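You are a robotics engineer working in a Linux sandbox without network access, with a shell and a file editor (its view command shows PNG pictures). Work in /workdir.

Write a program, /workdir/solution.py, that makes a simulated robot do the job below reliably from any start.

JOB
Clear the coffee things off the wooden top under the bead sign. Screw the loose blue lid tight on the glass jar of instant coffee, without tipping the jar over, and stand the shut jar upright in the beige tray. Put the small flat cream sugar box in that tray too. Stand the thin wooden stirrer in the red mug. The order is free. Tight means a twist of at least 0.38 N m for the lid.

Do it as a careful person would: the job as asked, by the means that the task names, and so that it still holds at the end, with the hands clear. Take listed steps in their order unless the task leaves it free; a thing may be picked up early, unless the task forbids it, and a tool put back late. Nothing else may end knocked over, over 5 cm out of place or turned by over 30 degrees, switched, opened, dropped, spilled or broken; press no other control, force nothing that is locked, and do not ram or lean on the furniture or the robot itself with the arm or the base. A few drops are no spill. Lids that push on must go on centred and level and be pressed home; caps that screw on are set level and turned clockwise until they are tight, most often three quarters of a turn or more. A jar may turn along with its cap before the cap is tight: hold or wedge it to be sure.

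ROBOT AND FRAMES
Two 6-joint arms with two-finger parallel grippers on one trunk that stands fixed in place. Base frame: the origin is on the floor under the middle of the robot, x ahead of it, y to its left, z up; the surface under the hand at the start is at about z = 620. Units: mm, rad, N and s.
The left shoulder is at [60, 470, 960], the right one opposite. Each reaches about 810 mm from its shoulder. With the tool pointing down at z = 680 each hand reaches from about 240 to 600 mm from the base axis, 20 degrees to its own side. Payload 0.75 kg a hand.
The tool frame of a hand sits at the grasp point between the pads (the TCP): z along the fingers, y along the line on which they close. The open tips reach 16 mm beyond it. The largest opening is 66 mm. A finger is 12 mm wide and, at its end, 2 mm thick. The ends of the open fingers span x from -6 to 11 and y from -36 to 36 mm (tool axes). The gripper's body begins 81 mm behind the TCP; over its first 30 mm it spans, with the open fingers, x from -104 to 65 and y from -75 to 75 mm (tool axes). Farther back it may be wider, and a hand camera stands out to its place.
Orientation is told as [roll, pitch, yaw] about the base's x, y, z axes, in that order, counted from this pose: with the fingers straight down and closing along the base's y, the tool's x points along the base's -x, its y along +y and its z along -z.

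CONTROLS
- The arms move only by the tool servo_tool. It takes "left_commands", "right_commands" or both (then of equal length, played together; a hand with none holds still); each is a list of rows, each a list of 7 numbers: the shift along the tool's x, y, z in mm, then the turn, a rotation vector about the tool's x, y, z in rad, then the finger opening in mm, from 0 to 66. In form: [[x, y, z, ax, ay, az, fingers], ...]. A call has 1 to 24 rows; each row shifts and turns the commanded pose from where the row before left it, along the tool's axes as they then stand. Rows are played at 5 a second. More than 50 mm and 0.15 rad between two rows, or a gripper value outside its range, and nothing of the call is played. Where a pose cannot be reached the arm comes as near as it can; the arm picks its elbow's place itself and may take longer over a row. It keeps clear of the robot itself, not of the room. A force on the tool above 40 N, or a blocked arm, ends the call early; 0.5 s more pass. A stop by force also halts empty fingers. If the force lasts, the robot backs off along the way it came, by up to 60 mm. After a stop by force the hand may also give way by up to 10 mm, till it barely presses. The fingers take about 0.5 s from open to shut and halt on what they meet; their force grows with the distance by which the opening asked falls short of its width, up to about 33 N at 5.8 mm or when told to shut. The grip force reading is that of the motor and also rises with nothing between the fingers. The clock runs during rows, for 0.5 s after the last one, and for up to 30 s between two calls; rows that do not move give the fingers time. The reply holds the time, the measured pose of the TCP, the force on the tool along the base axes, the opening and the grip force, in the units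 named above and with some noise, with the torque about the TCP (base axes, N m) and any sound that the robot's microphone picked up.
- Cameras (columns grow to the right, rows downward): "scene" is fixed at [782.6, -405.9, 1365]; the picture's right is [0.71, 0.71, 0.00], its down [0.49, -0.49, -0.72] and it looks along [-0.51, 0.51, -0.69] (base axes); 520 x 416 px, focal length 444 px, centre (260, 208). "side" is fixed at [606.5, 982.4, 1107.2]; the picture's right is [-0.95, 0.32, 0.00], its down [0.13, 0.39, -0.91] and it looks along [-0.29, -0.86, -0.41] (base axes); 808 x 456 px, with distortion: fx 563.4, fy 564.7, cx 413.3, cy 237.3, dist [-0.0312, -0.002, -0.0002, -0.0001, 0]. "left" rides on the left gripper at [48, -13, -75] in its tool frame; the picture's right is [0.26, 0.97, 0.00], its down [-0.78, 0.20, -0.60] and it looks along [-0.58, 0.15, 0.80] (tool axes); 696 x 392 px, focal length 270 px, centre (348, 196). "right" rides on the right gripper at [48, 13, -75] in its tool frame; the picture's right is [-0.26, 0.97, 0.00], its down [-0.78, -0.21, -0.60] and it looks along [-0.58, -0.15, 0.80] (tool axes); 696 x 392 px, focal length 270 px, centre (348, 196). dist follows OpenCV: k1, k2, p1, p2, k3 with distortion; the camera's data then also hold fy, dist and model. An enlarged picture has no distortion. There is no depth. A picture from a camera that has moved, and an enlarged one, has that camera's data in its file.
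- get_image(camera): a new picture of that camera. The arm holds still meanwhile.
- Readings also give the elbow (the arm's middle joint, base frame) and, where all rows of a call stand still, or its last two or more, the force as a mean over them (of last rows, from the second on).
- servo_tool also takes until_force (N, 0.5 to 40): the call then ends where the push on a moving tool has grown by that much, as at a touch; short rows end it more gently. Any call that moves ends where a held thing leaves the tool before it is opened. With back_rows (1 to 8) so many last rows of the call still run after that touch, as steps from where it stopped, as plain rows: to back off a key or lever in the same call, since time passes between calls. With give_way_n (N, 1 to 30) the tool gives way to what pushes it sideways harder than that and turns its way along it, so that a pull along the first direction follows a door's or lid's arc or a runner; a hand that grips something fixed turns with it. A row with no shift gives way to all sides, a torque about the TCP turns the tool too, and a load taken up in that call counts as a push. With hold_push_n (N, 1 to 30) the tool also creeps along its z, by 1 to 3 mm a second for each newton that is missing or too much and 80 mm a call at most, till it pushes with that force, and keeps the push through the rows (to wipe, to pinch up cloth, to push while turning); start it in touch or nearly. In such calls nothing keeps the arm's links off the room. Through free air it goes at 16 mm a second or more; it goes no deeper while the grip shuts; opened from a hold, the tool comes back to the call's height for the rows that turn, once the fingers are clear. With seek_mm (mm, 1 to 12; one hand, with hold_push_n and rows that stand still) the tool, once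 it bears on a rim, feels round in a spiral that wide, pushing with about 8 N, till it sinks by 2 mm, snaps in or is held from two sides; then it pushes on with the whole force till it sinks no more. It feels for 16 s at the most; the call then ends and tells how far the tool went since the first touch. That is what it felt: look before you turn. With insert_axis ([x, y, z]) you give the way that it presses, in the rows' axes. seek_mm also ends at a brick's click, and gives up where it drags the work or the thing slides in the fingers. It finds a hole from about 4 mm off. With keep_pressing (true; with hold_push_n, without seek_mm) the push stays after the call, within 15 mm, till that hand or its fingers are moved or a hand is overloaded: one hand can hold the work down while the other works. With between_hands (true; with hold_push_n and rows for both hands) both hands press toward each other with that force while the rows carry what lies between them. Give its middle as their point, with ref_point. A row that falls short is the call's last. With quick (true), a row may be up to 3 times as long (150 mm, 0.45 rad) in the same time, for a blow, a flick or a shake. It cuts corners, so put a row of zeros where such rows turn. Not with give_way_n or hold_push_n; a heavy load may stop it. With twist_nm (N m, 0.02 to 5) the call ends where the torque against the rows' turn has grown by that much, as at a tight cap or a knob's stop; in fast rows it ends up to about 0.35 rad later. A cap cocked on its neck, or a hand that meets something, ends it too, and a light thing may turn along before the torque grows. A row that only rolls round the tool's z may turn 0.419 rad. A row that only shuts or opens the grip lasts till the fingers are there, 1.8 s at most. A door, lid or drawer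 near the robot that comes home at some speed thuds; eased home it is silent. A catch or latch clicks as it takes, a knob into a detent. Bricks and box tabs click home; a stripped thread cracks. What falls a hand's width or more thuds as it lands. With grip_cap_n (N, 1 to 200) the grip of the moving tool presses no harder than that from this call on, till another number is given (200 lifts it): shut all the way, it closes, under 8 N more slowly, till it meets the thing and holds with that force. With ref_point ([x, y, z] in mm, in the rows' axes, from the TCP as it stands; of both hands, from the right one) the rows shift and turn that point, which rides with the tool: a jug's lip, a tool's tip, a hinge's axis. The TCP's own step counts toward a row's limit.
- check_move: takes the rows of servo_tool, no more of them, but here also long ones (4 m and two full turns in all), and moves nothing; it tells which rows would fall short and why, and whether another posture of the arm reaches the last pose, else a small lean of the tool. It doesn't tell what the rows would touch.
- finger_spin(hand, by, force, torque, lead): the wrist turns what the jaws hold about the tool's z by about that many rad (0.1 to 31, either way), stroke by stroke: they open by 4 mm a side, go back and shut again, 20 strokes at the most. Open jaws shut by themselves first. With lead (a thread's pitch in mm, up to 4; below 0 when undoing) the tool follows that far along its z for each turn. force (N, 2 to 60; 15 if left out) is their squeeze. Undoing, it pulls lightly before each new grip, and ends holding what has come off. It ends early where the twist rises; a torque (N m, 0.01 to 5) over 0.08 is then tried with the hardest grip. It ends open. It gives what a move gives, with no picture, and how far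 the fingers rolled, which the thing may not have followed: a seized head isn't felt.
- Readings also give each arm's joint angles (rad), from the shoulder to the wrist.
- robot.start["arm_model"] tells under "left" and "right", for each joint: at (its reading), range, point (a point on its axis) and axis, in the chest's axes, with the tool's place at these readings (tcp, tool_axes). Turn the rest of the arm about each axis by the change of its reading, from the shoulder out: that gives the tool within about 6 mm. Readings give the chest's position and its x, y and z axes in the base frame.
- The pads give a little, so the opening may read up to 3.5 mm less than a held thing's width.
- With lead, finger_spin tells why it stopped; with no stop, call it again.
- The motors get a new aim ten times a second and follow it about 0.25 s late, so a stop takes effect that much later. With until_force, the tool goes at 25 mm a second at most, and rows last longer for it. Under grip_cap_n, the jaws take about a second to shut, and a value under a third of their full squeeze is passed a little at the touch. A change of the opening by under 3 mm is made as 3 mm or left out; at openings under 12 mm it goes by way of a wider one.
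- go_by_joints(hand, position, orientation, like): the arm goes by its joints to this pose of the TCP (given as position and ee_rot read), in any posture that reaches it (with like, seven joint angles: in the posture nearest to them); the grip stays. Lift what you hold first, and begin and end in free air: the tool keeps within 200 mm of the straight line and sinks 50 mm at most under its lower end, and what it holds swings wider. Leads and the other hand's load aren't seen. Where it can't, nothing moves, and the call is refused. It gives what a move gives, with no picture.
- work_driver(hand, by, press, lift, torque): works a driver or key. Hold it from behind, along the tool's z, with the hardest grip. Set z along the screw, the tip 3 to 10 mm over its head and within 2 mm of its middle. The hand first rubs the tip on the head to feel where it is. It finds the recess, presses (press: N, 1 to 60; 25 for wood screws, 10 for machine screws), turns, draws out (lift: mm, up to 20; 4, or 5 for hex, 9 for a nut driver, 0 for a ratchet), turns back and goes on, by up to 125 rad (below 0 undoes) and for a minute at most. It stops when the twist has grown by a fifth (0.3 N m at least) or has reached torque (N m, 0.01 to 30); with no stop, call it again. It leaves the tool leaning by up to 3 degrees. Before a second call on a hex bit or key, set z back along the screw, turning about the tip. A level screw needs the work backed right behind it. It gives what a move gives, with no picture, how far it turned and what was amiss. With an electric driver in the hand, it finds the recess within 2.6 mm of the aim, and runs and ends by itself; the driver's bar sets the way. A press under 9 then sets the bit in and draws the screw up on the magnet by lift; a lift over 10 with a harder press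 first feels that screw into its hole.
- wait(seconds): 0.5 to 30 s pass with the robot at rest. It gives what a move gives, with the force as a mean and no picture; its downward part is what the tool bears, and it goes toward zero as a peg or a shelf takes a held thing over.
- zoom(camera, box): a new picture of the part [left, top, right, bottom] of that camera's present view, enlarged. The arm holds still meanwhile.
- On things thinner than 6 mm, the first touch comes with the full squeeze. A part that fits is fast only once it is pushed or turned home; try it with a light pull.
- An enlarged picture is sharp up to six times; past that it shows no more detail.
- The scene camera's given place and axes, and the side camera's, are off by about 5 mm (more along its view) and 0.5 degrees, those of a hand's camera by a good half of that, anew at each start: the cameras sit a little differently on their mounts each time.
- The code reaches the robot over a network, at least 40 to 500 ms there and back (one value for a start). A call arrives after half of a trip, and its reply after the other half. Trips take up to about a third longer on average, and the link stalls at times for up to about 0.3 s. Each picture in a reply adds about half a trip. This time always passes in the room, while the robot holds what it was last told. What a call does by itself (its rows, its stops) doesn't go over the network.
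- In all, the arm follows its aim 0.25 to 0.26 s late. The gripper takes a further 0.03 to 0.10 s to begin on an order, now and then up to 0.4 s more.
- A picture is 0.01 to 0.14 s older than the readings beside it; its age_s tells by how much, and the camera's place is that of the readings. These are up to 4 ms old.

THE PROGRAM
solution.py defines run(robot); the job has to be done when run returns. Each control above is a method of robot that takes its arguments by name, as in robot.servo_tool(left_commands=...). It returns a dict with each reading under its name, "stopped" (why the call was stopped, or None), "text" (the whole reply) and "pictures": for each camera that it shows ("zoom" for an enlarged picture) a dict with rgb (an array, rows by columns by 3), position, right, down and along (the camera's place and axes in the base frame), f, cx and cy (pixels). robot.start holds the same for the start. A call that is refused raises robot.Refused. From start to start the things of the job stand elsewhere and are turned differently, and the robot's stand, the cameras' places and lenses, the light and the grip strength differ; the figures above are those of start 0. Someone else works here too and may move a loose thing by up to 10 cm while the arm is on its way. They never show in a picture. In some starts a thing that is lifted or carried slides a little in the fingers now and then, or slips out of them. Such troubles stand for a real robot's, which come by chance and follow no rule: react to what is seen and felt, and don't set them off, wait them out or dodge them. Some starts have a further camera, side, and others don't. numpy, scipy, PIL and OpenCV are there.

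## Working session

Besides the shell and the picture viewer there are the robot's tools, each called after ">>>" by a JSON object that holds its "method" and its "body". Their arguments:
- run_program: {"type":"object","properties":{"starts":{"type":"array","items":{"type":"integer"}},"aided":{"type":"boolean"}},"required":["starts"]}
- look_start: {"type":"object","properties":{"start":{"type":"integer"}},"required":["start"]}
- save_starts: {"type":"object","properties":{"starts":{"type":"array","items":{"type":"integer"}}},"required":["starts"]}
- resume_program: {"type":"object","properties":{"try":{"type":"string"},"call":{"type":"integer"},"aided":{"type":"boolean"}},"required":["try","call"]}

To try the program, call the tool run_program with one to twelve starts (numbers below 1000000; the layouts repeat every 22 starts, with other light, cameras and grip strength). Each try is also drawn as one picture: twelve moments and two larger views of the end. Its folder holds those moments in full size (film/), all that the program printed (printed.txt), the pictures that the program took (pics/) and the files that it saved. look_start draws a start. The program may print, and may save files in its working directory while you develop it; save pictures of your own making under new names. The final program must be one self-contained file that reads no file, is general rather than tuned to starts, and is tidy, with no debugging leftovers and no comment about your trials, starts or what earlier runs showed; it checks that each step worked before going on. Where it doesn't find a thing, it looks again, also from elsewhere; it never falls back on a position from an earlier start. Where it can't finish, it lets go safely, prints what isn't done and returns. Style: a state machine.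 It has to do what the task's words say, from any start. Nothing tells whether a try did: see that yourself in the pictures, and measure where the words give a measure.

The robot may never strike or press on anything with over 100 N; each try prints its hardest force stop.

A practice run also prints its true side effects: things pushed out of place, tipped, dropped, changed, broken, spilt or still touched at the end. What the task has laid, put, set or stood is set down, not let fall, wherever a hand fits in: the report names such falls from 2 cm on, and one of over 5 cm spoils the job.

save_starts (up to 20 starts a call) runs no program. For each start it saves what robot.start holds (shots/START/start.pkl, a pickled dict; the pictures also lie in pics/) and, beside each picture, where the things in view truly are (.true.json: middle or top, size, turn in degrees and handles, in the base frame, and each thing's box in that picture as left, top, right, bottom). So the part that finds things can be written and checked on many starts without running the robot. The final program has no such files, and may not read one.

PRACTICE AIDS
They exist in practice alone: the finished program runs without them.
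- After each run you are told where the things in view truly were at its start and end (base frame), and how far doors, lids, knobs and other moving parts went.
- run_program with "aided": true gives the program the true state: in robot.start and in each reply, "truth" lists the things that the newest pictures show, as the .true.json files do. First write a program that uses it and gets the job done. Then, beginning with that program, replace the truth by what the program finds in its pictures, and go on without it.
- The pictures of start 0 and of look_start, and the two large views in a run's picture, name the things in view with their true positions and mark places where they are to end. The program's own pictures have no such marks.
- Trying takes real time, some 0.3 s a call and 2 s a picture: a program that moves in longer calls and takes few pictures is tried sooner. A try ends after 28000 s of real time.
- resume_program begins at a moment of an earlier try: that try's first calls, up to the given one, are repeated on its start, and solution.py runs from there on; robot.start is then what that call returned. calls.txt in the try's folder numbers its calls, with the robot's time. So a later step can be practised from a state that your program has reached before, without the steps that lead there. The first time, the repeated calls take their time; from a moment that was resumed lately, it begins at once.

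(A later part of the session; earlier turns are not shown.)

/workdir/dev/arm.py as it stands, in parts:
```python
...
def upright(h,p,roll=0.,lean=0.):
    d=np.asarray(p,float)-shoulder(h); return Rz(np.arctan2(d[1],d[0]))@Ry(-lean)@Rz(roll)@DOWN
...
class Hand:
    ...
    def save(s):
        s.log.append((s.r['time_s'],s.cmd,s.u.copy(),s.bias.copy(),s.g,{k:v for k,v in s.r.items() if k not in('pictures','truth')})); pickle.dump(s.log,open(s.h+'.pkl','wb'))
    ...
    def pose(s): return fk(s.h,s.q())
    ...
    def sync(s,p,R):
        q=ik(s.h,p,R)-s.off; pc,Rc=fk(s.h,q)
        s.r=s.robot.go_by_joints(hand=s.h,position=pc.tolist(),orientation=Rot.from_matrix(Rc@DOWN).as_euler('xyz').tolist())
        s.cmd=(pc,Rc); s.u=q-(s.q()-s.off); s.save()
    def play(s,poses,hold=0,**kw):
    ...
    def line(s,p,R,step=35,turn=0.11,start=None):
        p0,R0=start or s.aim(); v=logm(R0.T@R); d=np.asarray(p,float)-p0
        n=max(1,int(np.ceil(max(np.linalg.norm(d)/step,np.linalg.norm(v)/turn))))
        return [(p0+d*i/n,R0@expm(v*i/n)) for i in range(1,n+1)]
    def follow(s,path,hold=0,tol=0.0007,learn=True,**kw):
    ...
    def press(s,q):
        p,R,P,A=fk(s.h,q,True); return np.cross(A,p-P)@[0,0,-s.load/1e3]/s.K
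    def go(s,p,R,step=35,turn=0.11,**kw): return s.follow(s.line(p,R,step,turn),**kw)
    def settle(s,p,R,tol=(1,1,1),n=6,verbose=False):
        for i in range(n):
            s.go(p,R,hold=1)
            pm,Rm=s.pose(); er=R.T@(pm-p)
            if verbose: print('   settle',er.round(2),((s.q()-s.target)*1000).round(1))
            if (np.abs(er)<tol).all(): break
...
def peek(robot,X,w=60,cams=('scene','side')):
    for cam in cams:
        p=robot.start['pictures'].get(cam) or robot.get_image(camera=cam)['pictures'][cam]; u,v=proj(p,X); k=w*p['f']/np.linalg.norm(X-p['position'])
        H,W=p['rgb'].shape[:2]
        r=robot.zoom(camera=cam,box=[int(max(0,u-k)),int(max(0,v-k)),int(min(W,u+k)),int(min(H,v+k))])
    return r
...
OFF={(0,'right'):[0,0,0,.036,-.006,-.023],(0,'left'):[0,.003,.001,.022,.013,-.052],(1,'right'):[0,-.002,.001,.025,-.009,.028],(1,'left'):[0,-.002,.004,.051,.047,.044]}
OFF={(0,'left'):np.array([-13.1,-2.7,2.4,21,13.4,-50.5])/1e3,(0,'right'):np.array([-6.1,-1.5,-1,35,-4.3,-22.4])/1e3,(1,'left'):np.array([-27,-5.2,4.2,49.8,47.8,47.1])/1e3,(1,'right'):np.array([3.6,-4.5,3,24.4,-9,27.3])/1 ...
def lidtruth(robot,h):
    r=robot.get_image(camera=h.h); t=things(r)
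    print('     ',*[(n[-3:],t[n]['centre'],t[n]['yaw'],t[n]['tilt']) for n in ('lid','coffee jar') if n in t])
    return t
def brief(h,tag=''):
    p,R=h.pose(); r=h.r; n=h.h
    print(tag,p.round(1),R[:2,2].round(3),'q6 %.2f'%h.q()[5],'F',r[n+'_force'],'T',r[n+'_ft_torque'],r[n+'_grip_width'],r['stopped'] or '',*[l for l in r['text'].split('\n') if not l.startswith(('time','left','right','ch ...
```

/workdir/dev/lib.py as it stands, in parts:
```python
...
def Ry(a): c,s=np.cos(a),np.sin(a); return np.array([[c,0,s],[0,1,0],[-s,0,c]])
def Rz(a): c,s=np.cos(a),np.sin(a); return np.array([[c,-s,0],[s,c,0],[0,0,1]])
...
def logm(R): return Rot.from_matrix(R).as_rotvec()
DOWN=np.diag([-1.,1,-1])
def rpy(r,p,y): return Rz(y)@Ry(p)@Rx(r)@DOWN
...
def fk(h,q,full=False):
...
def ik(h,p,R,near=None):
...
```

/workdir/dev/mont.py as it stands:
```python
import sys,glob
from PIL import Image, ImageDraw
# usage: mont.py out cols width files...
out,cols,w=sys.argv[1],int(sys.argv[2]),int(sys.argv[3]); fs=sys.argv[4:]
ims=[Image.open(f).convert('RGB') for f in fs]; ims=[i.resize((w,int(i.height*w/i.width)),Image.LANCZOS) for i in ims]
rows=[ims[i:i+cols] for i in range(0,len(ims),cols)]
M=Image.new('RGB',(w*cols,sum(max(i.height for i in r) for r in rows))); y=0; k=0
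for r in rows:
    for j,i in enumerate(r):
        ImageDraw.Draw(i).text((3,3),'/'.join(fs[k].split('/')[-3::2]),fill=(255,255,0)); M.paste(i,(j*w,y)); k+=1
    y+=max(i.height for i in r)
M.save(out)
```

>>> {"method": "resume_program", "body": {"try": "021_start0", "call": 18, "aided": true}}

```text
start 0: the program ran to its end; ended at 77 s after 33 calls; force stops 0; side effects: coffee jar/cap is still touched; picture: runs/023_start0/film.png
truly, at the start (base frame, mm): coffee jar middle [256.0, 176.0, 701.0], turned 21.0 degrees; wooden stirrer middle [470.0, -134.0, 622.0], turned -174.0 degrees; staff mug0 top [362.0, -33.0, 626.0], turned -2.0 degrees; finished work tray top [361.0, 405.0, 622.0], turned -40.0 degrees; sugar box middle [619.0, 189.0, 626.0], turned -34.0 degrees; mug middle [381.0, -34.0, 668.0], turned -2.0 degrees; lid middle [310.0, 60.0, 633.0], turned -90.0 degrees; finished work tray middle [361.0, 405.0, 640.0], turned -40.0 degrees
truly, at the end (base frame, mm): coffee jar middle [229.0, 167.0, 703.0], turned 156.0 degrees; wooden stirrer middle [470.0, -134.0, 622.0], turned -174.0 degrees; staff mug0 top [362.0, -33.0, 626.0], turned -2.0 degrees; finished work tray top [361.0, 405.0, 622.0], turned -40.0 degrees; sugar box middle [619.0, 189.0, 626.0], turned -34.0 degrees; lid middle [232.0, 172.0, 775.0], turned -79.0 degrees; mug middle [381.0, -34.0, 668.0], turned -2.0 degrees; finished work tray middle [361.0, 405.0, 640.0], turned -40.0 degrees; capsule machine crank middle [580.0, -530.0, 901.0], turned to 0.0 degrees (shut 0.0, open 1110.0); top plan chest drawer middle [509.0, 180.0, 532.0], slid to 0.0 (shut 0.0, open 613.0); hopper capsule middle [649.0, -470.0, 1065.0], turned -91.0 degrees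; hopper capsule middle [700.0, -470.0, 1065.0], turned -90.0 degrees
truly, parts that move: capsule machine crank turns from 0 (shut) to 1110 (open) degrees: 0 at the start, 0 to 0 on the way, 0 at the end; top plan chest drawer slides from 0 (shut) to 613 (open) mm: 0 at the start, 0 to 0 on the way, 0 at the end; second plan chest drawer slides from 0 (shut) to 613 (open) mm: -0 at the start, -0 to -0 on the way, -0 at the end
  ('lid', [257.0, 177.0, 777.0], 44.0, 1) ('jar', [257.0, 176.0, 702.0], 21.0, 0)
0.0 20 [255.2 175.9 786.1] [ 0.005 -0.004] q6 2.30 F [7.4, -5.8, 26.3] T [0.35, 0.4, 0.03] 63.8 
      ('lid', [257.0, 177.0, 777.0], 44.0, 0) ('jar', [257.0, 176.0, 702.0], 22.0, 0)
1.0 20 [254.9 176.6 785.5] [ 0.003 -0.003] q6 1.30 F [3.6, -3.8, 23.1] T [0.12, 0.06, 0.13] 63.5 
      ('lid', [257.0, 177.0, 776.0], -12.0, 1) ('jar', [257.0, 176.0, 702.0], 21.0, 0)
2.0 20 [253.7 176.2 784.9] [ 0.003 -0.003] q6 0.31 F [0.2, 0.3, 24.6] T [0.31, -0.12, 0.08] 63.5 
      ('lid', [255.0, 176.0, 775.0], -69.0, 0) ('jar', [255.0, 176.0, 702.0], 16.0, 0)
3.0 20 [252.7 176.  784.2] [ 0.003 -0.003] q6 -0.69 F [0.6, -0.7, 23.3] T [0.06, -0.03, 0.23] 63.5 
      ('lid', [254.0, 176.0, 775.0], -126.0, 0) ('jar', [254.0, 176.0, 701.0], 13.0, 0)
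4.0 20 [252.7 175.9 783.5] [ 0.003 -0.005] q6 -1.70 F [3.3, -7.1, 24.7] T [0.09, 0.09, 0.07] 63.5 
      ('lid', [254.0, 176.0, 774.0], 176.0, 0) ('jar', [254.0, 176.0, 701.0], 13.0, 0)
5.0 20 [252.4 177.4 780.8] [-0.005  0.003] q6 -2.69 F [-0.9, 2.4, 22.4] T [-0.52, -0.17, 0.22] 63.2 
      ('lid', [254.0, 178.0, 774.0], 122.0, 0) ('jar', [254.0, 178.0, 701.0], -2.0, 0)
5.0 0 [252.6 177.2 780.9] [-0.002  0.003] q6 -2.69 F [0.4, 1.3, 8.8] T [0.19, 0.33, 0.14] 63.2 
      ('lid', [254.0, 178.0, 774.0], 122.0, 0) ('jar', [254.0, 178.0, 702.0], -3.0, 0)
0.0 0 [251.5 177.5 780. ] [-0.005  0.01 ] q6 2.30 F [-3.8, 2.2, 1.1] T [-0.32, -0.17, 0.02] 66.1 
      ('lid', [262.0, 195.0, 776.0], 149.0, 5) ('jar', [263.0, 189.0, 704.0], 24.0, 5)
0.0 20 [252.4 177.2 779.5] [-0.001  0.005] q6 2.30 F [2.7, -6.5, 17.0] T [-0.16, -0.27, -0.02] 56.5 
      ('lid', [259.0, 196.0, 776.0], 149.0, 6) ('jar', [262.0, 189.0, 704.0], 24.0, 6)
1.0 20 [246.6 183.8 776.7] [-0.024  0.028] q6 1.31 F [-6.3, 3.2, 25.9] T [0.64, -0.17, 0.28] 55.7 
      ('lid', [267.0, 191.0, 775.0], 93.0, 4) ('jar', [263.0, 194.0, 703.0], -32.0, 4)
2.0 20 [252.9 188.7 775.3] [-0.012  0.037] q6 0.31 F [-1.3, 12.1, 19.2] T [0.39, -0.5, 0.2] 55.1 
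      ('lid', [271.0, 176.0, 775.0], 36.0, 5) ('jar', [276.0, 179.0, 704.0], -89.0, 5)
3.0 20 [253.5 184.4 774.8] [-0.008  0.02 ] q6 -0.70 F [3.9, 2.4, 13.0] T [-0.21, -0.49, 0.19] 55.1 
      ('lid', [253.0, 162.0, 775.0], -21.0, 4) ('jar', [256.0, 158.0, 703.0], -146.0, 4)
4.0 20 [250.2 181.7 774.2] [-0.011  0.018] q6 -1.70 F [4.3, -6.4, 14.7] T [0.35, 0.12, 0.02] 55.1 
      ('lid', [232.0, 172.0, 775.0], -79.0, 5) ('jar', [229.0, 167.0, 703.0], 156.0, 4)
```

```bash
cd /workdir; head -8 $(ls -dt runs/* | head -1)/printed.txt
```

```text
 [254.9 175.2 786.4] [ 0.004 -0.003] q6 2.30 F [4.9, -5.8, 12.5] T [0.43, 0.59, 0.09] 63.8 
      ('lid', [257.0, 176.0, 777.0], 44.0, 1) ('jar', [257.0, 176.0, 702.0], 21.0, 0)
0.0 10 [255.  175.8 786.2] [ 0.004 -0.006] q6 2.29 F [1.4, -0.8, 15.0] T [-0.48, 0.12, 0.02] 63.8 
      ('lid', [257.0, 177.0, 777.0], 44.0, 1) ('jar', [257.0, 176.0, 702.0], 21.0, 0)
0.0 20 [255.2 175.9 786.1] [ 0.005 -0.004] q6 2.30 F [7.4, -5.8, 26.3] T [0.35, 0.4, 0.03] 63.8 
      ('lid', [257.0, 177.0, 777.0], 44.0, 0) ('jar', [257.0, 176.0, 702.0], 22.0, 0)
1.0 20 [254.9 176.6 785.5] [ 0.003 -0.003] q6 1.30 F [3.6, -3.8, 23.1] T [0.12, 0.06, 0.13] 63.5 
      ('lid', [257.0, 177.0, 776.0], -12.0, 1) ('jar', [257.0, 176.0, 702.0], 21.0, 0)
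```

```bash
cd /workdir
cat >> dev/arm.py <<'EOF'
def turn(h,c,R,a0,a1,load,z,step=.12,hold=2,**kw):
    out=[]
    for a in np.linspace(a0,a1,int(abs(a1-a0)/step)+2)[1:]:
        q=ik(h.h,c+[0,0,z],R@Rz(a)); h.load=load; u=h.u.copy(); u[5]=0
        out.append(fk(h.h,q-h.off+u+h.press(q)))
    h.play(out,hold=hold,**kw); brief(h,'%.1f %d'%(a1,load))
EOF
cat > solution.py <<'EOF'
import sys; sys.path.insert(0,'/workdir/dev')
from arm import *
Hand.src='021_start0'
def run(robot):
    h=Hand(robot,'left',OFF[0,'left']); g=Hand(robot,'right',OFF[0,'right'])
    c=np.array([254.5,175.3,0]); R=upright(h.h,c,roll=2.3)
    h.follow([(c+[0,0,z],R) for z in (790,788,786)],learn=False)
    turn(h,c,R,0,0,15,786); turn(h,c,R,0,2,15,785); turn(h,c,R,2,4,15,784); lidtruth(robot,h)
    turn(h,c,R,4,4,-3,784); turn(h,c,R,4,-.3,-3,784); lidtruth(robot,h); turn(h,c,R,-.3,-.3,10,784);  lidtruth(robot,h)
    Rg=Rz(np.pi/2)@Ry(-1.45)@DOWN
    p=np.array([256,176,700.])-Rg[:,2]*120
    g.sync(np.array([300,-120,900.]),Rz(1.1)@Ry(-.6)@DOWN); g.go(p+[0,0,110],Rg); g.go(p,Rg); brief(g,'right'); print(g.q())
    peek(robot,np.array([256,100,750.]),w=200); robot.get_image(camera='right')
EOF
```

```text
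(no output)
```

>>> {"method": "resume_program", "body": {"try": "021_start0", "call": 18, "aided": true}}

```text
start 0: the program ran to its end; ended at 59 s after 19 calls; force stops 0; side effects: coffee jar/cap is still touched; picture: runs/024_start0/film.png
truly, at the start (base frame, mm): coffee jar middle [256.0, 176.0, 701.0], turned 21.0 degrees; wooden stirrer middle [470.0, -134.0, 622.0], turned -174.0 degrees; staff mug0 top [362.0, -33.0, 626.0], turned -2.0 degrees; finished work tray top [361.0, 405.0, 622.0], turned -40.0 degrees; sugar box middle [619.0, 189.0, 626.0], turned -34.0 degrees; mug middle [381.0, -34.0, 668.0], turned -2.0 degrees; lid middle [310.0, 60.0, 633.0], turned -90.0 degrees; finished work tray middle [361.0, 405.0, 640.0], turned -40.0 degrees
truly, at the end (base frame, mm): coffee jar middle [258.0, 175.0, 702.0], turned 37.0 degrees; wooden stirrer middle [470.0, -134.0, 622.0], turned -174.0 degrees; staff mug0 top [362.0, -33.0, 626.0], turned -2.0 degrees; finished work tray top [361.0, 405.0, 622.0], turned -40.0 degrees; sugar box middle [619.0, 189.0, 626.0], turned -34.0 degrees; lid middle [257.0, 175.0, 776.0], turned 63.0 degrees; mug middle [381.0, -34.0, 668.0], turned -2.0 degrees; finished work tray middle [361.0, 405.0, 640.0], turned -40.0 degrees; top plan chest drawer middle [509.0, 180.0, 532.0], slid to 0.0 (shut 0.0, open 613.0)
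truly, parts that move: capsule machine crank turns from 0 (shut) to 1110 (open) degrees: 0 at the start, 0 to 0 on the way, 0 at the end; top plan chest drawer slides from 0 (shut) to 613 (open) mm: 0 at the start, 0 to 0 on the way, 0 at the end; second plan chest drawer slides from 0 (shut) to 613 (open) mm: -0 at the start, -0 to -0 on the way, -0 at the end
0.0 15 [254.9 175.5 786.3] [ 0.004 -0.003] q6 2.30 F [6.2, -9.3, 21.3] T [0.22, 0.51, 0.07] 63.8 
2.0 15 [254.3 175.3 784.7] [ 0.005 -0.005] q6 0.32 F [5.1, -5.0, 20.7] T [0.35, 0.32, 0.18] 63.5 
4.0 15 [254.2 174.2 783.6] [ 0.003 -0.006] q6 -1.69 F [6.6, -9.0, 22.2] T [0.17, 0.25, 0.19] 63.5 
      ('lid', [255.0, 174.0, 774.0], 177.0, 0) ('jar', [255.0, 174.0, 701.0], 15.0, 0)
4.0 -3 [254.2 174.3 783.7] [ 0.003 -0.006] q6 -1.70 F [-1.3, 4.9, 2.7] T [-0.4, -0.23, 0.01] 63.5 
-0.3 -3 [256.4 174.2 785.5] [ 0.006 -0.005] q6 2.60 F [3.1, -0.2, 8.9] T [-0.15, 0.13, -0.02] 63.5 
      ('lid', [258.0, 175.0, 777.0], 62.0, 0) ('jar', [258.0, 175.0, 701.0], 37.0, 0)
-0.3 10 [256.1 174.1 785.4] [ 0.004 -0.007] q6 2.59 F [3.7, -2.9, 22.7] T [0.38, 0.42, -0.09] 63.5 
      ('lid', [257.0, 175.0, 776.0], 63.0, 0) ('jar', [258.0, 175.0, 702.0], 37.0, 0)
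right [260.2  42.9 829.6] [0.034 0.981] q6 -2.89 F [-4.2, -9.4, 8.7] T [-0.43, -0.01, -0.04] 66.1 
[ 1.023  0.741  1.972  2.537  1.014 -2.887]
```

```bash
cd /workdir; R=$(ls -dt runs/* | head -1); tail -7 $R/calls.txt; python3 dev/mont.py dev/t.png 3 520 $(ls $R/pics/*zoom.png $R/pics/*right.png | tail -3)
```

```text
31 56.4 s servo_tool
32 57.3 s servo_tool
33 57.5 s get_image
34 57.8 s zoom
35 58.0 s get_image
36 58.3 s zoom
37 58.6 s get_image
```

View /workdir/dev/t.png

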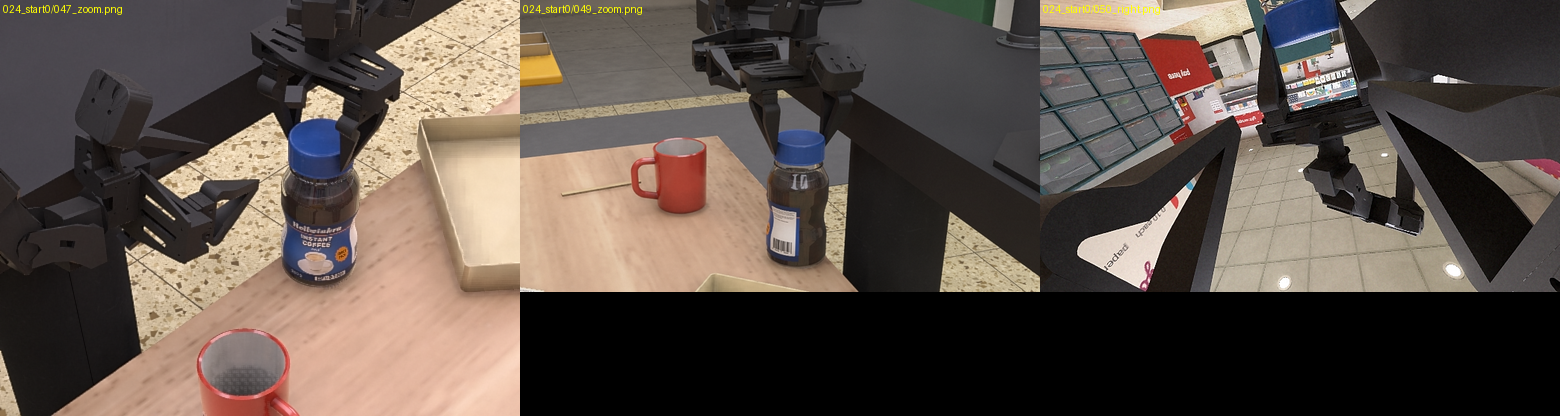

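```bash
cd /workdir
cat > solution.py <<'EOF'
import sys; sys.path.insert(0,'/workdir/dev')
from arm import *
Hand.src='021_start0'
def run(robot):
    h=Hand(robot,'left',OFF[0,'left'])
    c=np.array([254.5,175.3,0]); R=upright(h.h,c,roll=2.3)
    h.follow([(c+[0,0,z],R) for z in (790,788,786)],learn=False)
    turn(h,c,R,0,0,15,786); turn(h,c,R,0,2,15,785); turn(h,c,R,2,4,15,784); lidtruth(robot,h)
    h.load=-5; h.follow(h.line(c+[0,0,795],R@Rz(4),step=3,start=h.pose()),learn=False,hold=1); brief(h,'lift'); lidtruth(robot,h)
    c2=np.array([320,170,0.]); R2=upright(h.h,c2,roll=2.6)
    h.go(c2+[0,0,795],upright(h.h,c2,roll=0.3)); h.go(c2+[0,0,795],R2); brief(h,'back'); lidtruth(robot,h)
    h.load=0; h.go(c2+[0,0,783.5],R2,step=3,learn=False); brief(h,'down'); lidtruth(robot,h)
    a=0
    for load in (10,10,10,20,20,20,28,28,28):
        turn(h,c2,R2,a,a+.4,load,783.5,step=.04); a+=.4; print('    e6 %.3f'%(h.q()-h.off-ik(h.h,*h.cmd))[5],end=''); lidtruth(robot,h)
EOF
```

```text
(no output)
```

>>> {"method": "resume_program", "body": {"try": "021_start0", "call": 18, "aided": true}}

```text
start 0: the program ran to its end; ended at 85 s after 30 calls; force stops 0; side effects: coffee jar/cap is still touched; picture: runs/025_start0/film.png
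truly, at the start (base frame, mm): coffee jar middle [256.0, 176.0, 701.0], turned 21.0 degrees; wooden stirrer middle [470.0, -134.0, 622.0], turned -174.0 degrees; staff mug0 top [362.0, -33.0, 626.0], turned -2.0 degrees; finished work tray top [361.0, 405.0, 622.0], turned -40.0 degrees; sugar box middle [619.0, 189.0, 626.0], turned -34.0 degrees; mug middle [381.0, -34.0, 668.0], turned -2.0 degrees; lid middle [310.0, 60.0, 633.0], turned -90.0 degrees; finished work tray middle [361.0, 405.0, 640.0], turned -40.0 degrees
truly, at the end (base frame, mm): coffee jar middle [316.0, 180.0, 701.0], turned 108.0 degrees; wooden stirrer middle [470.0, -134.0, 622.0], turned -174.0 degrees; staff mug0 top [362.0, -33.0, 626.0], turned -2.0 degrees; finished work tray top [361.0, 405.0, 622.0], turned -40.0 degrees; sugar box middle [619.0, 189.0, 626.0], turned -34.0 degrees; lid middle [316.0, 180.0, 774.0], turned -127.0 degrees; mug middle [381.0, -34.0, 668.0], turned -2.0 degrees; finished work tray middle [361.0, 405.0, 640.0], turned -40.0 degrees; top plan chest drawer middle [509.0, 180.0, 532.0], slid to 0.0 (shut 0.0, open 613.0); capsule machine crank middle [580.0, -530.0, 901.0], turned to 0.0 degrees (shut 0.0, open 1110.0); hopper capsule middle [649.0, -470.0, 1065.0], turned -91.0 degrees; hopper capsule middle [700.0, -470.0, 1065.0], turned -90.0 degrees
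truly, parts that move: capsule machine crank turns from 0 (shut) to 1110 (open) degrees: 0 at the start, 0 to 0 on the way, 0 at the end; top plan chest drawer slides from 0 (shut) to 613 (open) mm: 0 at the start, 0 to 0 on the way, 0 at the end; second plan chest drawer slides from 0 (shut) to 613 (open) mm: -0 at the start, -0 to -0 on the way, -0 at the end
.003 -0.006] q6 -1.69 F [6.6, -9.0, 22.2] T [0.17, 0.25, 0.19] 63.5 
      ('lid', [255.0, 174.0, 774.0], 177.0, 0) ('jar', [255.0, 174.0, 701.0], 15.0, 0)
lift [256.2 173.5 795.1] [0.001 0.001] q6 -1.70 F [1.3, -3.9, -16.2] T [-0.26, -0.27, -0.05] 63.5 
      ('lid', [257.0, 174.0, 786.0], 176.0, 0) ('jar', [257.0, 174.0, 713.0], 14.0, 0)
back [319.4 169.8 794.8] [-0.001  0.002] q6 2.60 F [4.9, -6.5, -12.2] T [-0.06, -0.06, -0.03] 63.5 
      ('lid', [320.0, 170.0, 785.0], 71.0, 1) ('jar', [321.0, 171.0, 712.0], -91.0, 1)
down [319.8 171.3 784. ] [-0.003  0.002] q6 2.60 F [-4.8, 4.7, 9.8] T [0.1, 0.31, -0.02] 63.5 
      ('lid', [321.0, 171.0, 774.0], 71.0, 1) ('jar', [321.0, 172.0, 702.0], -91.0, 1)
0.4 10 [321.2 172.  783.4] [ 0.001 -0.005] q6 2.20 F [2.1, -2.9, 16.2] T [-0.1, 0.1, 0.04] 63.5 
    e6 -0.001      ('lid', [323.0, 172.0, 774.0], 49.0, 0) ('jar', [323.0, 172.0, 702.0], -95.0, 0)
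0.8 10 [319.3 170.7 783. ] [-0.001 -0.002] q6 1.84 F [2.9, -2.6, 18.3] T [0.11, 0.52, 0.52] 63.5 
    e6 0.038      ('lid', [320.0, 171.0, 774.0], 28.0, 0) ('jar', [320.0, 171.0, 701.0], -105.0, 0)
1.2 10 [320.4 172.5 782.7] [-0.001 -0.001] q6 1.42 F [2.1, -2.4, 18.9] T [0.45, 0.21, 0.33] 63.2 
    e6 0.021      ('lid', [322.0, 172.0, 774.0], 5.0, 0) ('jar', [322.0, 172.0, 701.0], -125.0, 0)
1.6 20 [318.1 172.7 781.2] [-0.007 -0.002] q6 1.03 F [0.5, -1.2, 19.9] T [-0.31, -0.18, 0.35] 63.2 
    e6 0.030      ('lid', [320.0, 172.0, 774.0], -16.0, 0) ('jar', [320.0, 172.0, 701.0], -143.0, 0)
2.0 20 [317.3 173.6 779.8] [-0.007  0.005] q6 0.63 F [6.0, -5.7, 18.7] T [-0.12, 0.57, 0.37] 63.2 
    e6 0.032      ('lid', [319.0, 173.0, 774.0], -39.0, 0) ('jar', [319.0, 174.0, 702.0], -164.0, 0)
2.4 20 [317. 175. 779.] [-0.011  0.009] q6 0.23 F [0.9, -1.1, 20.9] T [0.39, 0.02, 0.38] 63.2 
    e6 0.030      ('lid', [318.0, 175.0, 774.0], -61.0, 0) ('jar', [318.0, 175.0, 701.0], 174.0, 0)
2.8 28 [315.3 175.9 777.5] [-0.013  0.011] q6 -0.18 F [2.5, -4.9, 27.9] T [0.53, -0.01, 0.33] 63.2 
    e6 0.023      ('lid', [317.0, 176.0, 774.0], -84.0, 0) ('jar', [317.0, 176.0, 701.0], 151.0, 0)
3.2 28 [314.7 178.5 774.9] [-0.021  0.018] q6 -0.58 F [0.7, -0.4, 23.6] T [0.24, -0.15, 0.37] 63.2 
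    e6 0.023      ('lid', [316.0, 178.0, 774.0], -105.0, 0) ('jar', [316.0, 178.0, 701.0], 131.0, 0)
3.6 28 [314.2 179.7 772.9] [-0.023  0.025] q6 -0.98 F [1.7, -0.8, 19.1] T [0.03, -0.1, 0.28] 63.5 
    e6 0.020      ('lid', [316.0, 180.0, 774.0], -127.0, 0) ('jar', [316.0, 180.0, 701.0], 108.0, 0)
```

```bash
cd /workdir; R=$(ls -dt runs/* | head -1); head -11 $R/printed.txt; sed -n 19,36p $R/calls.txt | tr '\n' ';'
```

```text
0.0 15 [254.9 175.5 786.3] [ 0.004 -0.003] q6 2.30 F [6.2, -9.3, 21.3] T [0.22, 0.51, 0.07] 63.8 
2.0 15 [254.3 175.3 784.7] [ 0.005 -0.005] q6 0.32 F [5.1, -5.0, 20.7] T [0.35, 0.32, 0.18] 63.5 
4.0 15 [254.2 174.2 783.6] [ 0.003 -0.006] q6 -1.69 F [6.6, -9.0, 22.2] T [0.17, 0.25, 0.19] 63.5 
      ('lid', [255.0, 174.0, 774.0], 177.0, 0) ('jar', [255.0, 174.0, 701.0], 15.0, 0)
lift [256.2 173.5 795.1] [0.001 0.001] q6 -1.70 F [1.3, -3.9, -16.2] T [-0.26, -0.27, -0.05] 63.5 
      ('lid', [257.0, 174.0, 786.0], 176.0, 0) ('jar', [257.0, 174.0, 713.0], 14.0, 0)
back [319.4 169.8 794.8] [-0.001  0.002] q6 2.60 F [4.9, -6.5, -12.2] T [-0.06, -0.06, -0.03] 63.5 
      ('lid', [320.0, 170.0, 785.0], 71.0, 1) ('jar', [321.0, 171.0, 712.0], -91.0, 1)
down [319.8 171.3 784. ] [-0.003  0.002] q6 2.60 F [-4.8, 4.7, 9.8] T [0.1, 0.31, -0.02] 63.5 
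      ('lid', [321.0, 171.0, 774.0], 71.0, 1) ('jar', [321.0, 172.0, 702.0], -91.0, 1)
0.4 10 [321.2 172.  783.4] [ 0.001 -0.005] q6 2.20 F [2.1, -2.9, 16.2] T [-0.1, 0.1, 0.04] 63.5 
19 29.2 s servo_tool;20 30.4 s servo_tool;21 34.9 s servo_tool;22 39.4 s servo_tool;23 39.6 s get_image;24 41.4 s servo_tool;25 41.5 s get_image;26 46.4 s servo_tool;27 51.3 s servo_tool;28 51.5 s get_image;29 53.4 s servo_tool;30 53.6 s get_image;31 57.0 s servo_tool;32 57.2 s get_image;33 60.7 s servo_tool;34 60.9 s get_image;35 64.2 s servo_tool;36 64.4 s get_image;
```

```bash
cd /workdir
python3 - <<'EOF'
s=open('/workdir/dev/arm.py').read()
s=s.replace("orientation=Rot.from_matrix(Rc@DOWN).as_euler('xyz').tolist())","orientation=Rot.from_matrix(Rc@DOWN).as_euler('xyz').tolist(),like=np.insert(q,2,0).tolist())")
open('/workdir/dev/arm.py','w').write(s)
EOF
cat > solution.py <<'EOF'
import sys; sys.path.insert(0,'/workdir/dev')
from arm import *
Hand.src='025_start0'
def run(robot):
    h=Hand(robot,'left',OFF[0,'left']); g=Hand(robot,'right',OFF[0,'right'])
    c=np.array([320,170,0.]); R=upright(h.h,c,roll=2.6)
    turn(h,c,R,0,0,8,783.5)
    jar=np.array([321,172,0.]); Rg=upright('right',jar,lean=1.4); ax=Rg[:,2]*[1,1,0]; ax/=np.linalg.norm(ax)
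    def at(s,z): return jar+[0,0,z]-ax*s-Rg[:,2]*16,Rg
    g.sync(*at(170,850)); brief(g,'sync'); print(g.q())
    g.go(*at(60,850)); g.go(*at(60,690)); brief(g,'right'); print(g.q())
    peek(robot,np.array([320,130,720.]),w=150); robot.get_image(camera='right')
    g.settle(*at(35,690),tol=(2,1,1)); brief(g,'near')
    for s in (28,25,22,19,16,13):
        g.go(*at(s,690),learn=False); brief(g,s); print('   s',((jar-g.pose()[0]-16*g.pose()[1][:,2])@ax).round(1),end=''); lidtruth(robot,h)
    peek(robot,np.array([320,150,700.]),w=80); robot.get_image(camera='right')
EOF
```

```text
(no output)
```

>>> {"method": "resume_program", "body": {"try": "025_start0", "call": 29, "aided": true}}

```text
start 0: the program crashed; ended at 55 s after 2 calls; force stops 0; side effects: coffee jar/cap is still touched; picture: runs/026_start0/film.png
truly, at the start (base frame, mm): coffee jar middle [256.0, 176.0, 701.0], turned 21.0 degrees; wooden stirrer middle [470.0, -134.0, 622.0], turned -174.0 degrees; staff mug0 top [362.0, -33.0, 626.0], turned -2.0 degrees; finished work tray top [361.0, 405.0, 622.0], turned -40.0 degrees; sugar box middle [619.0, 189.0, 626.0], turned -34.0 degrees; mug middle [381.0, -34.0, 668.0], turned -2.0 degrees; lid middle [310.0, 60.0, 633.0], turned -90.0 degrees; finished work tray middle [361.0, 405.0, 640.0], turned -40.0 degrees
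truly, at the end (base frame, mm): coffee jar middle [321.0, 172.0, 702.0], turned -91.0 degrees; wooden stirrer middle [470.0, -134.0, 622.0], turned -174.0 degrees; staff mug0 top [362.0, -33.0, 626.0], turned -2.0 degrees; finished work tray top [361.0, 405.0, 622.0], turned -40.0 degrees; sugar box middle [619.0, 189.0, 626.0], turned -34.0 degrees; lid middle [321.0, 172.0, 774.0], turned 71.0 degrees; mug middle [381.0, -34.0, 668.0], turned -2.0 degrees; finished work tray middle [361.0, 405.0, 640.0], turned -40.0 degrees; top plan chest drawer middle [509.0, 180.0, 532.0], slid to 0.0 (shut 0.0, open 613.0); capsule machine crank middle [580.0, -530.0, 901.0], turned to 0.0 degrees (shut 0.0, open 1110.0); hopper capsule middle [649.0, -470.0, 1065.0], turned -91.0 degrees; second plan chest drawer middle [509.0, 180.0, 431.0], slid to -0.0 (shut 0.0, open 613.0); hopper capsule middle [700.0, -470.0, 1065.0], turned -90.0 degrees
truly, parts that move: capsule machine crank turns from 0 (shut) to 1110 (open) degrees: 0 at the start, 0 to 0 on the way, 0 at the end; top plan chest drawer slides from 0 (shut) to 613 (open) mm: 0 at the start, 0 to 0 on the way, 0 at the end; second plan chest drawer slides from 0 (shut) to 613 (open) mm: -0 at the start, -0 to -0 on the way, -0 at the end
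0.0 8 [319.8 171.4 783.8] [-0.002  0.002] q6 2.60 F [3.8, -4.6, 21.6] T [0.32, 0.71, -0.08] 63.5 
Traceback (most recent call last):
  File "solution.py", line 10, in run
    g.sync(*at(170,850)); brief(g,'sync'); print(g.q())
    ~~~~~~^^^^^^^^^^^^^^
  File "/workdir/dev/arm.py", line 27, in sync
    s.r=s.robot.go_by_joints(hand=s.h,position=pc.tolist(),orientation=Rot.from_matrix(Rc@DOWN).as_euler('xyz').tolist(),like=np.insert(q,2,0).tolist())
        ~~~~~~~~~~~~~~~~~~~~^^^^^^^^^^^^^^^^^^^^^^^^^^^^^^^^^^^^^^^^^^^^^^^^^^^^^^^^^^^^^^^^^^^^^^^^^^^^^^^^^^^^^^^^^^^^^^^^^^^^^^^^^^^^^^^^^^^^^^^^^^^^
Refused: it found no way there; nothing moved
```

```bash
cd /workdir; R=$(ls -dt runs/* | head -1); head -6 $R/printed.txt; python3 dev/mont.py dev/t.png 3 520 $(ls $R/pics/*zoom.png $R/pics/*right.png | grep -v /000| sort| tail -6)
```

```text
0.0 8 [319.8 171.4 783.8] [-0.002  0.002] q6 2.60 F [3.8, -4.6, 21.6] T [0.32, 0.71, -0.08] 63.5 
Traceback (most recent call last):
ls: cannot access 'runs/026_start0/pics/*right.png': No such file or directory
Traceback (most recent call last):
AttributeError: '_idat' object has no attribute 'fileno'

During handling of the above exception, another exception occurred:

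Traceback (most recent call last):
  File "/workdir/dev/mont.py", line 12, in <module>
    M.save(out)
    ~~~~~~^^^^^
ValueError: cannot write empty image
```

View /workdir/dev/t.png

```bash
cd /workdir; cat > solution.py <<'EOF'
import sys; sys.path.insert(0,'/workdir/dev')
from arm import *
def run(robot):
    p0,R0=pose(robot.start,'right')
    def chk(path):
        rows=[]; p,R=p0,R0
        for P,Q in path: rows.append([*map(float,R.T@(P-p)),*map(float,logm(R.T@Q)),66.]); p,R=P,Q
        return robot.check_move(right_commands=rows)['text'].replace('\n',' ')[:260]
    for x in (100,140,180,200,220):
        print(x,chk([(np.array([x,-100,930.]),rpy(0,0,0)),(np.array([x,-100,640.]),rpy(0,0,0))]))
    for jar in ([320,170],[380,120],[420,60]):
      for lean in (1.0,1.3):
        j=np.array([*jar,0.]); R=upright('right',j,lean=lean); ax=R[:,2]*[1,1,0]; ax/=np.linalg.norm(ax)
        print(jar,lean,chk([(j+[0,0,900]-ax*150,upright('right',j,lean=.3)),(j+[0,0,850]-ax*80,R),(j+[0,0,750]-ax*80,R),(j+[0,0,690]-ax*80,R),(j+[0,0,690]-ax*30,R)]))
EOF
python3 - <<'EOF'
import json,numpy as np
from PIL import Image
for c in ('scene','side'):
    print(json.load(open(f'/workdir/start0/pics/000_{c}.json')).keys())
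a=Image.open('/workdir/shots/0/pics/000_scene.png'); b=Image.open('/workdir/shots/0/pics/000_side.png'); M=Image.new('RGB',(1328,456)); M.paste(a,(0,0)); M.paste(b,(520,0)); M.save('/workdir/dev/t.png')
EOF
```

```text
dict_keys(['position', 'right', 'down', 'along', 'f', 'cx', 'cy', 'age_s'])
dict_keys(['position', 'right', 'down', 'along', 'f', 'cx', 'cy', 'fy', 'dist', 'model', 'age_s'])
```

>>> {"method": "run_program", "body": {"starts": [0], "aided": true}}

```text
start 0: the program ran to its end; ended at 2 s after 11 calls; force stops 0; side effects: none; picture: runs/027_start0/film.png
truly, at the start (base frame, mm): coffee jar middle [256.0, 176.0, 701.0], turned 21.0 degrees; wooden stirrer middle [470.0, -134.0, 622.0], turned -174.0 degrees; staff mug0 top [362.0, -33.0, 626.0], turned -2.0 degrees; finished work tray top [361.0, 405.0, 622.0], turned -40.0 degrees; sugar box middle [619.0, 189.0, 626.0], turned -34.0 degrees; mug middle [381.0, -34.0, 668.0], turned -2.0 degrees; lid middle [310.0, 60.0, 633.0], turned -90.0 degrees; finished work tray middle [361.0, 405.0, 640.0], turned -40.0 degrees
truly, at the end (base frame, mm): coffee jar middle [256.0, 176.0, 701.0], turned 21.0 degrees; wooden stirrer middle [470.0, -134.0, 622.0], turned -174.0 degrees; staff mug0 top [362.0, -33.0, 626.0], turned -2.0 degrees; finished work tray top [361.0, 405.0, 622.0], turned -40.0 degrees; sugar box middle [619.0, 189.0, 626.0], turned -34.0 degrees; mug middle [381.0, -34.0, 668.0], turned -2.0 degrees; lid middle [310.0, 60.0, 633.0], turned -90.0 degrees; finished work tray middle [361.0, 405.0, 640.0], turned -40.0 degrees
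100 right hand would fall short: row 2 (row 2: the arm would meet the robot's body; short by 208.0 mm and 0.0 rad; no clear posture reaches the last pose from here)
140 right hand would fall short: row 2 (row 2: the arm would meet the robot's body; short by 208.0 mm and 0.0 rad; no clear posture reaches the last pose from here; it does with the tool turned by [0.0, 0.524, 0.017] rad about the base axes)
180 right hand would fall short: row 2 (row 2: the arm would meet the robot's body; short by 207.0 mm and 0.0 rad; no clear posture reaches the last pose from here; it does with the tool turned by [-0.192, 0.192, 0.0] rad about the base axes)
200 right hand would fall short: row 2 (row 2: the arm would meet the robot's body; short by 150.0 mm and 0.0 rad; no clear posture reaches the last pose from here; it does with the tool turned by [-0.192, 0.192, 0.0] rad about the base axes)
220 right hand would fall short: row 2 (row 2: the arm would meet the robot's body; short by 119.0 mm and 0.0 rad; another posture of the arm reaches the last pose)
[320, 170] 1.0 every row is in reach
[320, 170] 1.3 right hand would fall short: row 4, 5 (row 4: the arm would meet the robot's body; short by 52.0 mm and 0.0 rad; no clear posture reaches the last pose from here; it does with the tool turned by [-0.244, 0.105, 0.0] rad about the base axes)
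[380, 120] 1.0 every row is in reach
[380, 120] 1.3 every row is in reach
[420, 60] 1.0 every row is in reach
[420, 60] 1.3 every row is in reach
```

View /workdir/dev/t.png

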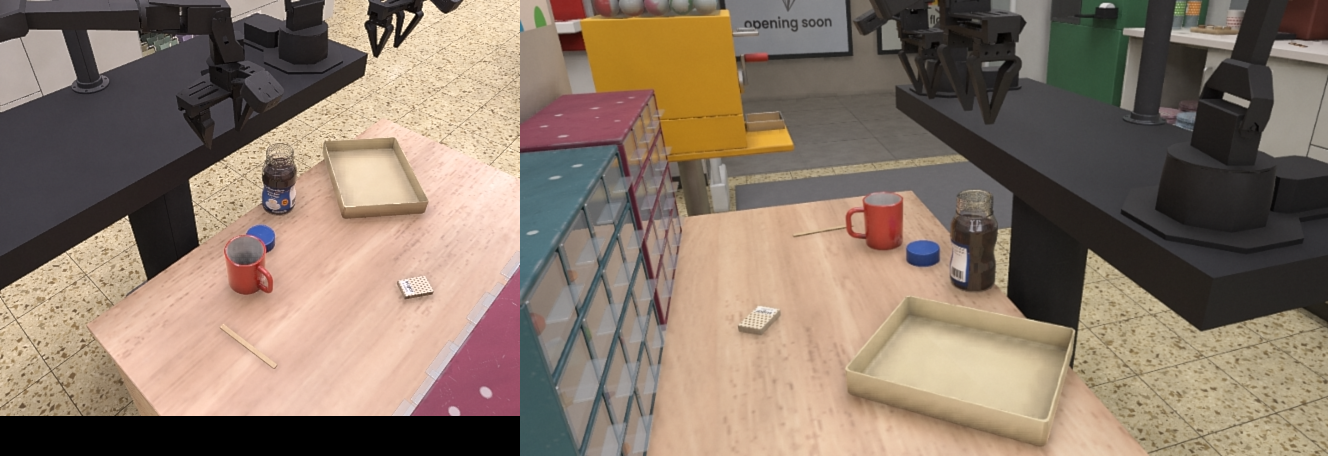

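```bash
cd /workdir
cat > solution.py <<'EOF'
import sys; sys.path.insert(0,'/workdir/dev')
from arm import *
Hand.src='025_start0'
def run(robot):
    h=Hand(robot,'left',OFF[0,'left'])
    c=np.array([320,171,0.]); R=upright(h.h,c,roll=2.6)
    turn(h,c,R,0,.8,10,783.5); a=.8; lidtruth(robot,h)
    for load in (0,5,15,20,25,30,30,0,15):
        z=h.pose()[0][2]; out=[]
        for l,da in ((load/2,0),(load,0),(load,.06),(load,.12),(load,.18),(load,.24)):
            q=ik(h.h,c+[0,0,z],R@Rz(a+da)); h.load=l; u=h.u.copy(); u[5]=0; out.append(fk(h.h,q-h.off+u+h.press(q)))
        a+=.24; h.play(out); brief(h,load); print('    e6 %.3f'%(h.q()-h.off-ik(h.h,*h.cmd))[5],end=''); lidtruth(robot,h)
        h.load=0; q=ik(h.h,c+[0,0,h.pose()[0][2]],R@Rz(a-.02)); h.play([fk(h.h,q-h.off+u)])
EOF
```

```text
(no output)
```

>>> {"method": "resume_program", "body": {"try": "025_start0", "call": 29, "aided": true}}

```text
start 0: the program ran to its end; ended at 84 s after 29 calls; force stops 0; side effects: coffee jar/cap is still touched; picture: runs/028_start0/film.png
truly, at the start (base frame, mm): coffee jar middle [256.0, 176.0, 701.0], turned 21.0 degrees; wooden stirrer middle [470.0, -134.0, 622.0], turned -174.0 degrees; staff mug0 top [362.0, -33.0, 626.0], turned -2.0 degrees; finished work tray top [361.0, 405.0, 622.0], turned -40.0 degrees; sugar box middle [619.0, 189.0, 626.0], turned -34.0 degrees; mug middle [381.0, -34.0, 668.0], turned -2.0 degrees; lid middle [310.0, 60.0, 633.0], turned -90.0 degrees; finished work tray middle [361.0, 405.0, 640.0], turned -40.0 degrees
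truly, at the end (base frame, mm): coffee jar middle [320.0, 172.0, 702.0], turned 143.0 degrees; wooden stirrer middle [470.0, -134.0, 622.0], turned -174.0 degrees; staff mug0 top [362.0, -33.0, 626.0], turned -2.0 degrees; finished work tray top [361.0, 405.0, 622.0], turned -40.0 degrees; sugar box middle [619.0, 189.0, 626.0], turned -34.0 degrees; lid middle [320.0, 172.0, 774.0], turned -92.0 degrees; mug middle [381.0, -34.0, 668.0], turned -2.0 degrees; finished work tray middle [361.0, 405.0, 640.0], turned -40.0 degrees; top plan chest drawer middle [509.0, 180.0, 532.0], slid to 0.0 (shut 0.0, open 613.0); capsule machine crank middle [580.0, -530.0, 901.0], turned to 0.0 degrees (shut 0.0, open 1110.0); hopper capsule middle [649.0, -470.0, 1065.0], turned -91.0 degrees; hopper capsule middle [700.0, -470.0, 1065.0], turned -90.0 degrees
truly, parts that move: capsule machine crank turns from 0 (shut) to 1110 (open) degrees: 0 at the start, 0 to 0 on the way, 0 at the end; top plan chest drawer slides from 0 (shut) to 613 (open) mm: 0 at the start, 0 to 0 on the way, 0 at the end
0.8 10 [319.7 171.2 783.2] [-0.002 -0.002] q6 1.83 F [-0.9, 0.2, 16.4] T [-0.4, -0.13, 0.42] 63.5 
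      ('lid', [321.0, 171.0, 774.0], 27.0, 0) ('jar', [321.0, 171.0, 701.0], -105.0, 0)
0 [319.1 170.4 783. ] [-0.003 -0.003] q6 1.58 F [-3.3, 3.2, 9.4] T [-0.28, -0.06, 0.21] 63.5 
    e6 0.018      ('lid', [321.0, 170.0, 774.0], 13.0, 0) ('jar', [321.0, 170.0, 701.0], -119.0, 0)
5 [318.8 171.2 783.1] [-0.004 -0.002] q6 1.34 F [-0.4, 1.2, 13.9] T [0.13, -0.1, 0.25] 63.2 
    e6 0.018      ('lid', [320.0, 171.0, 774.0], -1.0, 0) ('jar', [320.0, 171.0, 701.0], -132.0, 0)
15 [319.5 172.7 782.5] [-0.003  0.   ] q6 1.11 F [5.1, -6.3, 21.8] T [0.11, 0.56, 0.49] 63.2 
    e6 0.035      ('lid', [321.0, 172.0, 774.0], -13.0, 0) ('jar', [321.0, 172.0, 701.0], -141.0, 0)
20 [318.8 173.5 781.5] [-0.003  0.002] q6 0.88 F [4.5, -4.8, 23.1] T [-0.19, 0.17, 0.51] 63.2 
    e6 0.038      ('lid', [320.0, 173.0, 774.0], -26.0, 0) ('jar', [320.0, 173.0, 701.0], -152.0, 0)
25 [318.7 174.1 780. ] [-0.005  0.   ] q6 0.63 F [5.3, -7.2, 29.9] T [0.36, 0.36, 0.47] 63.2 
    e6 0.034      ('lid', [320.0, 174.0, 774.0], -38.0, 0) ('jar', [320.0, 174.0, 701.0], -164.0, 0)
30 [316.5 174.9 777.5] [-0.006  0.004] q6 0.40 F [3.8, -7.0, 34.3] T [0.22, 0.36, 0.67] 63.2 
    e6 0.039      ('lid', [318.0, 175.0, 774.0], -50.0, 0) ('jar', [318.0, 175.0, 701.0], -175.0, 0)
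30 [316.7 175.6 776.7] [-0.01   0.005] q6 0.15 F [2.0, -4.8, 36.7] T [0.59, 0.34, 0.57] 63.2 
    e6 0.033      ('lid', [318.0, 175.0, 774.0], -64.0, 0) ('jar', [318.0, 175.0, 701.0], 171.0, 0)
0 [317.3 172.2 776.8] [-0.004  0.001] q6 -0.10 F [-5.4, 4.6, 6.8] T [0.03, 0.68, 0.22] 63.2 
    e6 0.018      ('lid', [319.0, 172.0, 774.0], -79.0, 0) ('jar', [319.0, 172.0, 702.0], 156.0, 0)
15 [318.2 172.9 776.2] [-0.003  0.003] q6 -0.33 F [0.4, -2.8, 22.7] T [0.12, 0.2, 0.52] 63.2 
    e6 0.032      ('lid', [320.0, 172.0, 774.0], -92.0, 0) ('jar', [320.0, 172.0, 701.0], 143.0, 0)
```

```bash
cd /workdir
cat > solution.py <<'EOF'
import sys; sys.path.insert(0,'/workdir/dev')
from arm import *
Hand.src='025_start0'
def run(robot):
    h=Hand(robot,'left',OFF[0,'left']); g=Hand(robot,'right',OFF[0,'right'])
    c=np.array([364,189,0.]); R=upright(h.h,c,roll=2.7)
    h.load=-5; h.go(h.pose()[0]+[0,0,12],h.pose()[1],step=4); h.go(c+[0,0,795],R); h.load=0; h.go(c+[0,0,783.5],R,step=3,learn=False)
    turn(h,c,R,0,.5,8,783.5); t=lidtruth(robot,h)
    jar=np.array(t['coffee jar']['centre'])*[1,1,0]; Rg=upright('right',jar,lean=1.3); ax=Rg[:,2]*[1,1,0]; ax/=np.linalg.norm(ax)
    def at(s,z): return jar+[0,0,z]-ax*s-Rg[:,2]*16,Rg
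    g.sync(jar+[0,0,900]-ax*200,upright('right',jar,lean=.3)); brief(g,'sync')
    g.go(*at(90,830)); g.go(*at(60,690)); brief(g,'right'); print(g.q())
    g.settle(*at(35,690),tol=(2,1,1)); brief(g,'near')
    peek(robot,jar+[0,-40,730.],w=150); robot.get_image(camera='right')
    for s in (28,25,22,19,16,13):
        g.go(*at(s,690),learn=False); brief(g,s); print('   s',((jar-g.pose()[0]-16*g.pose()[1][:,2])@ax).round(1),end=''); lidtruth(robot,h)
    peek(robot,jar+[0,-20,700.],w=80); robot.get_image(camera='right')
EOF
```

```text
(no output)
```

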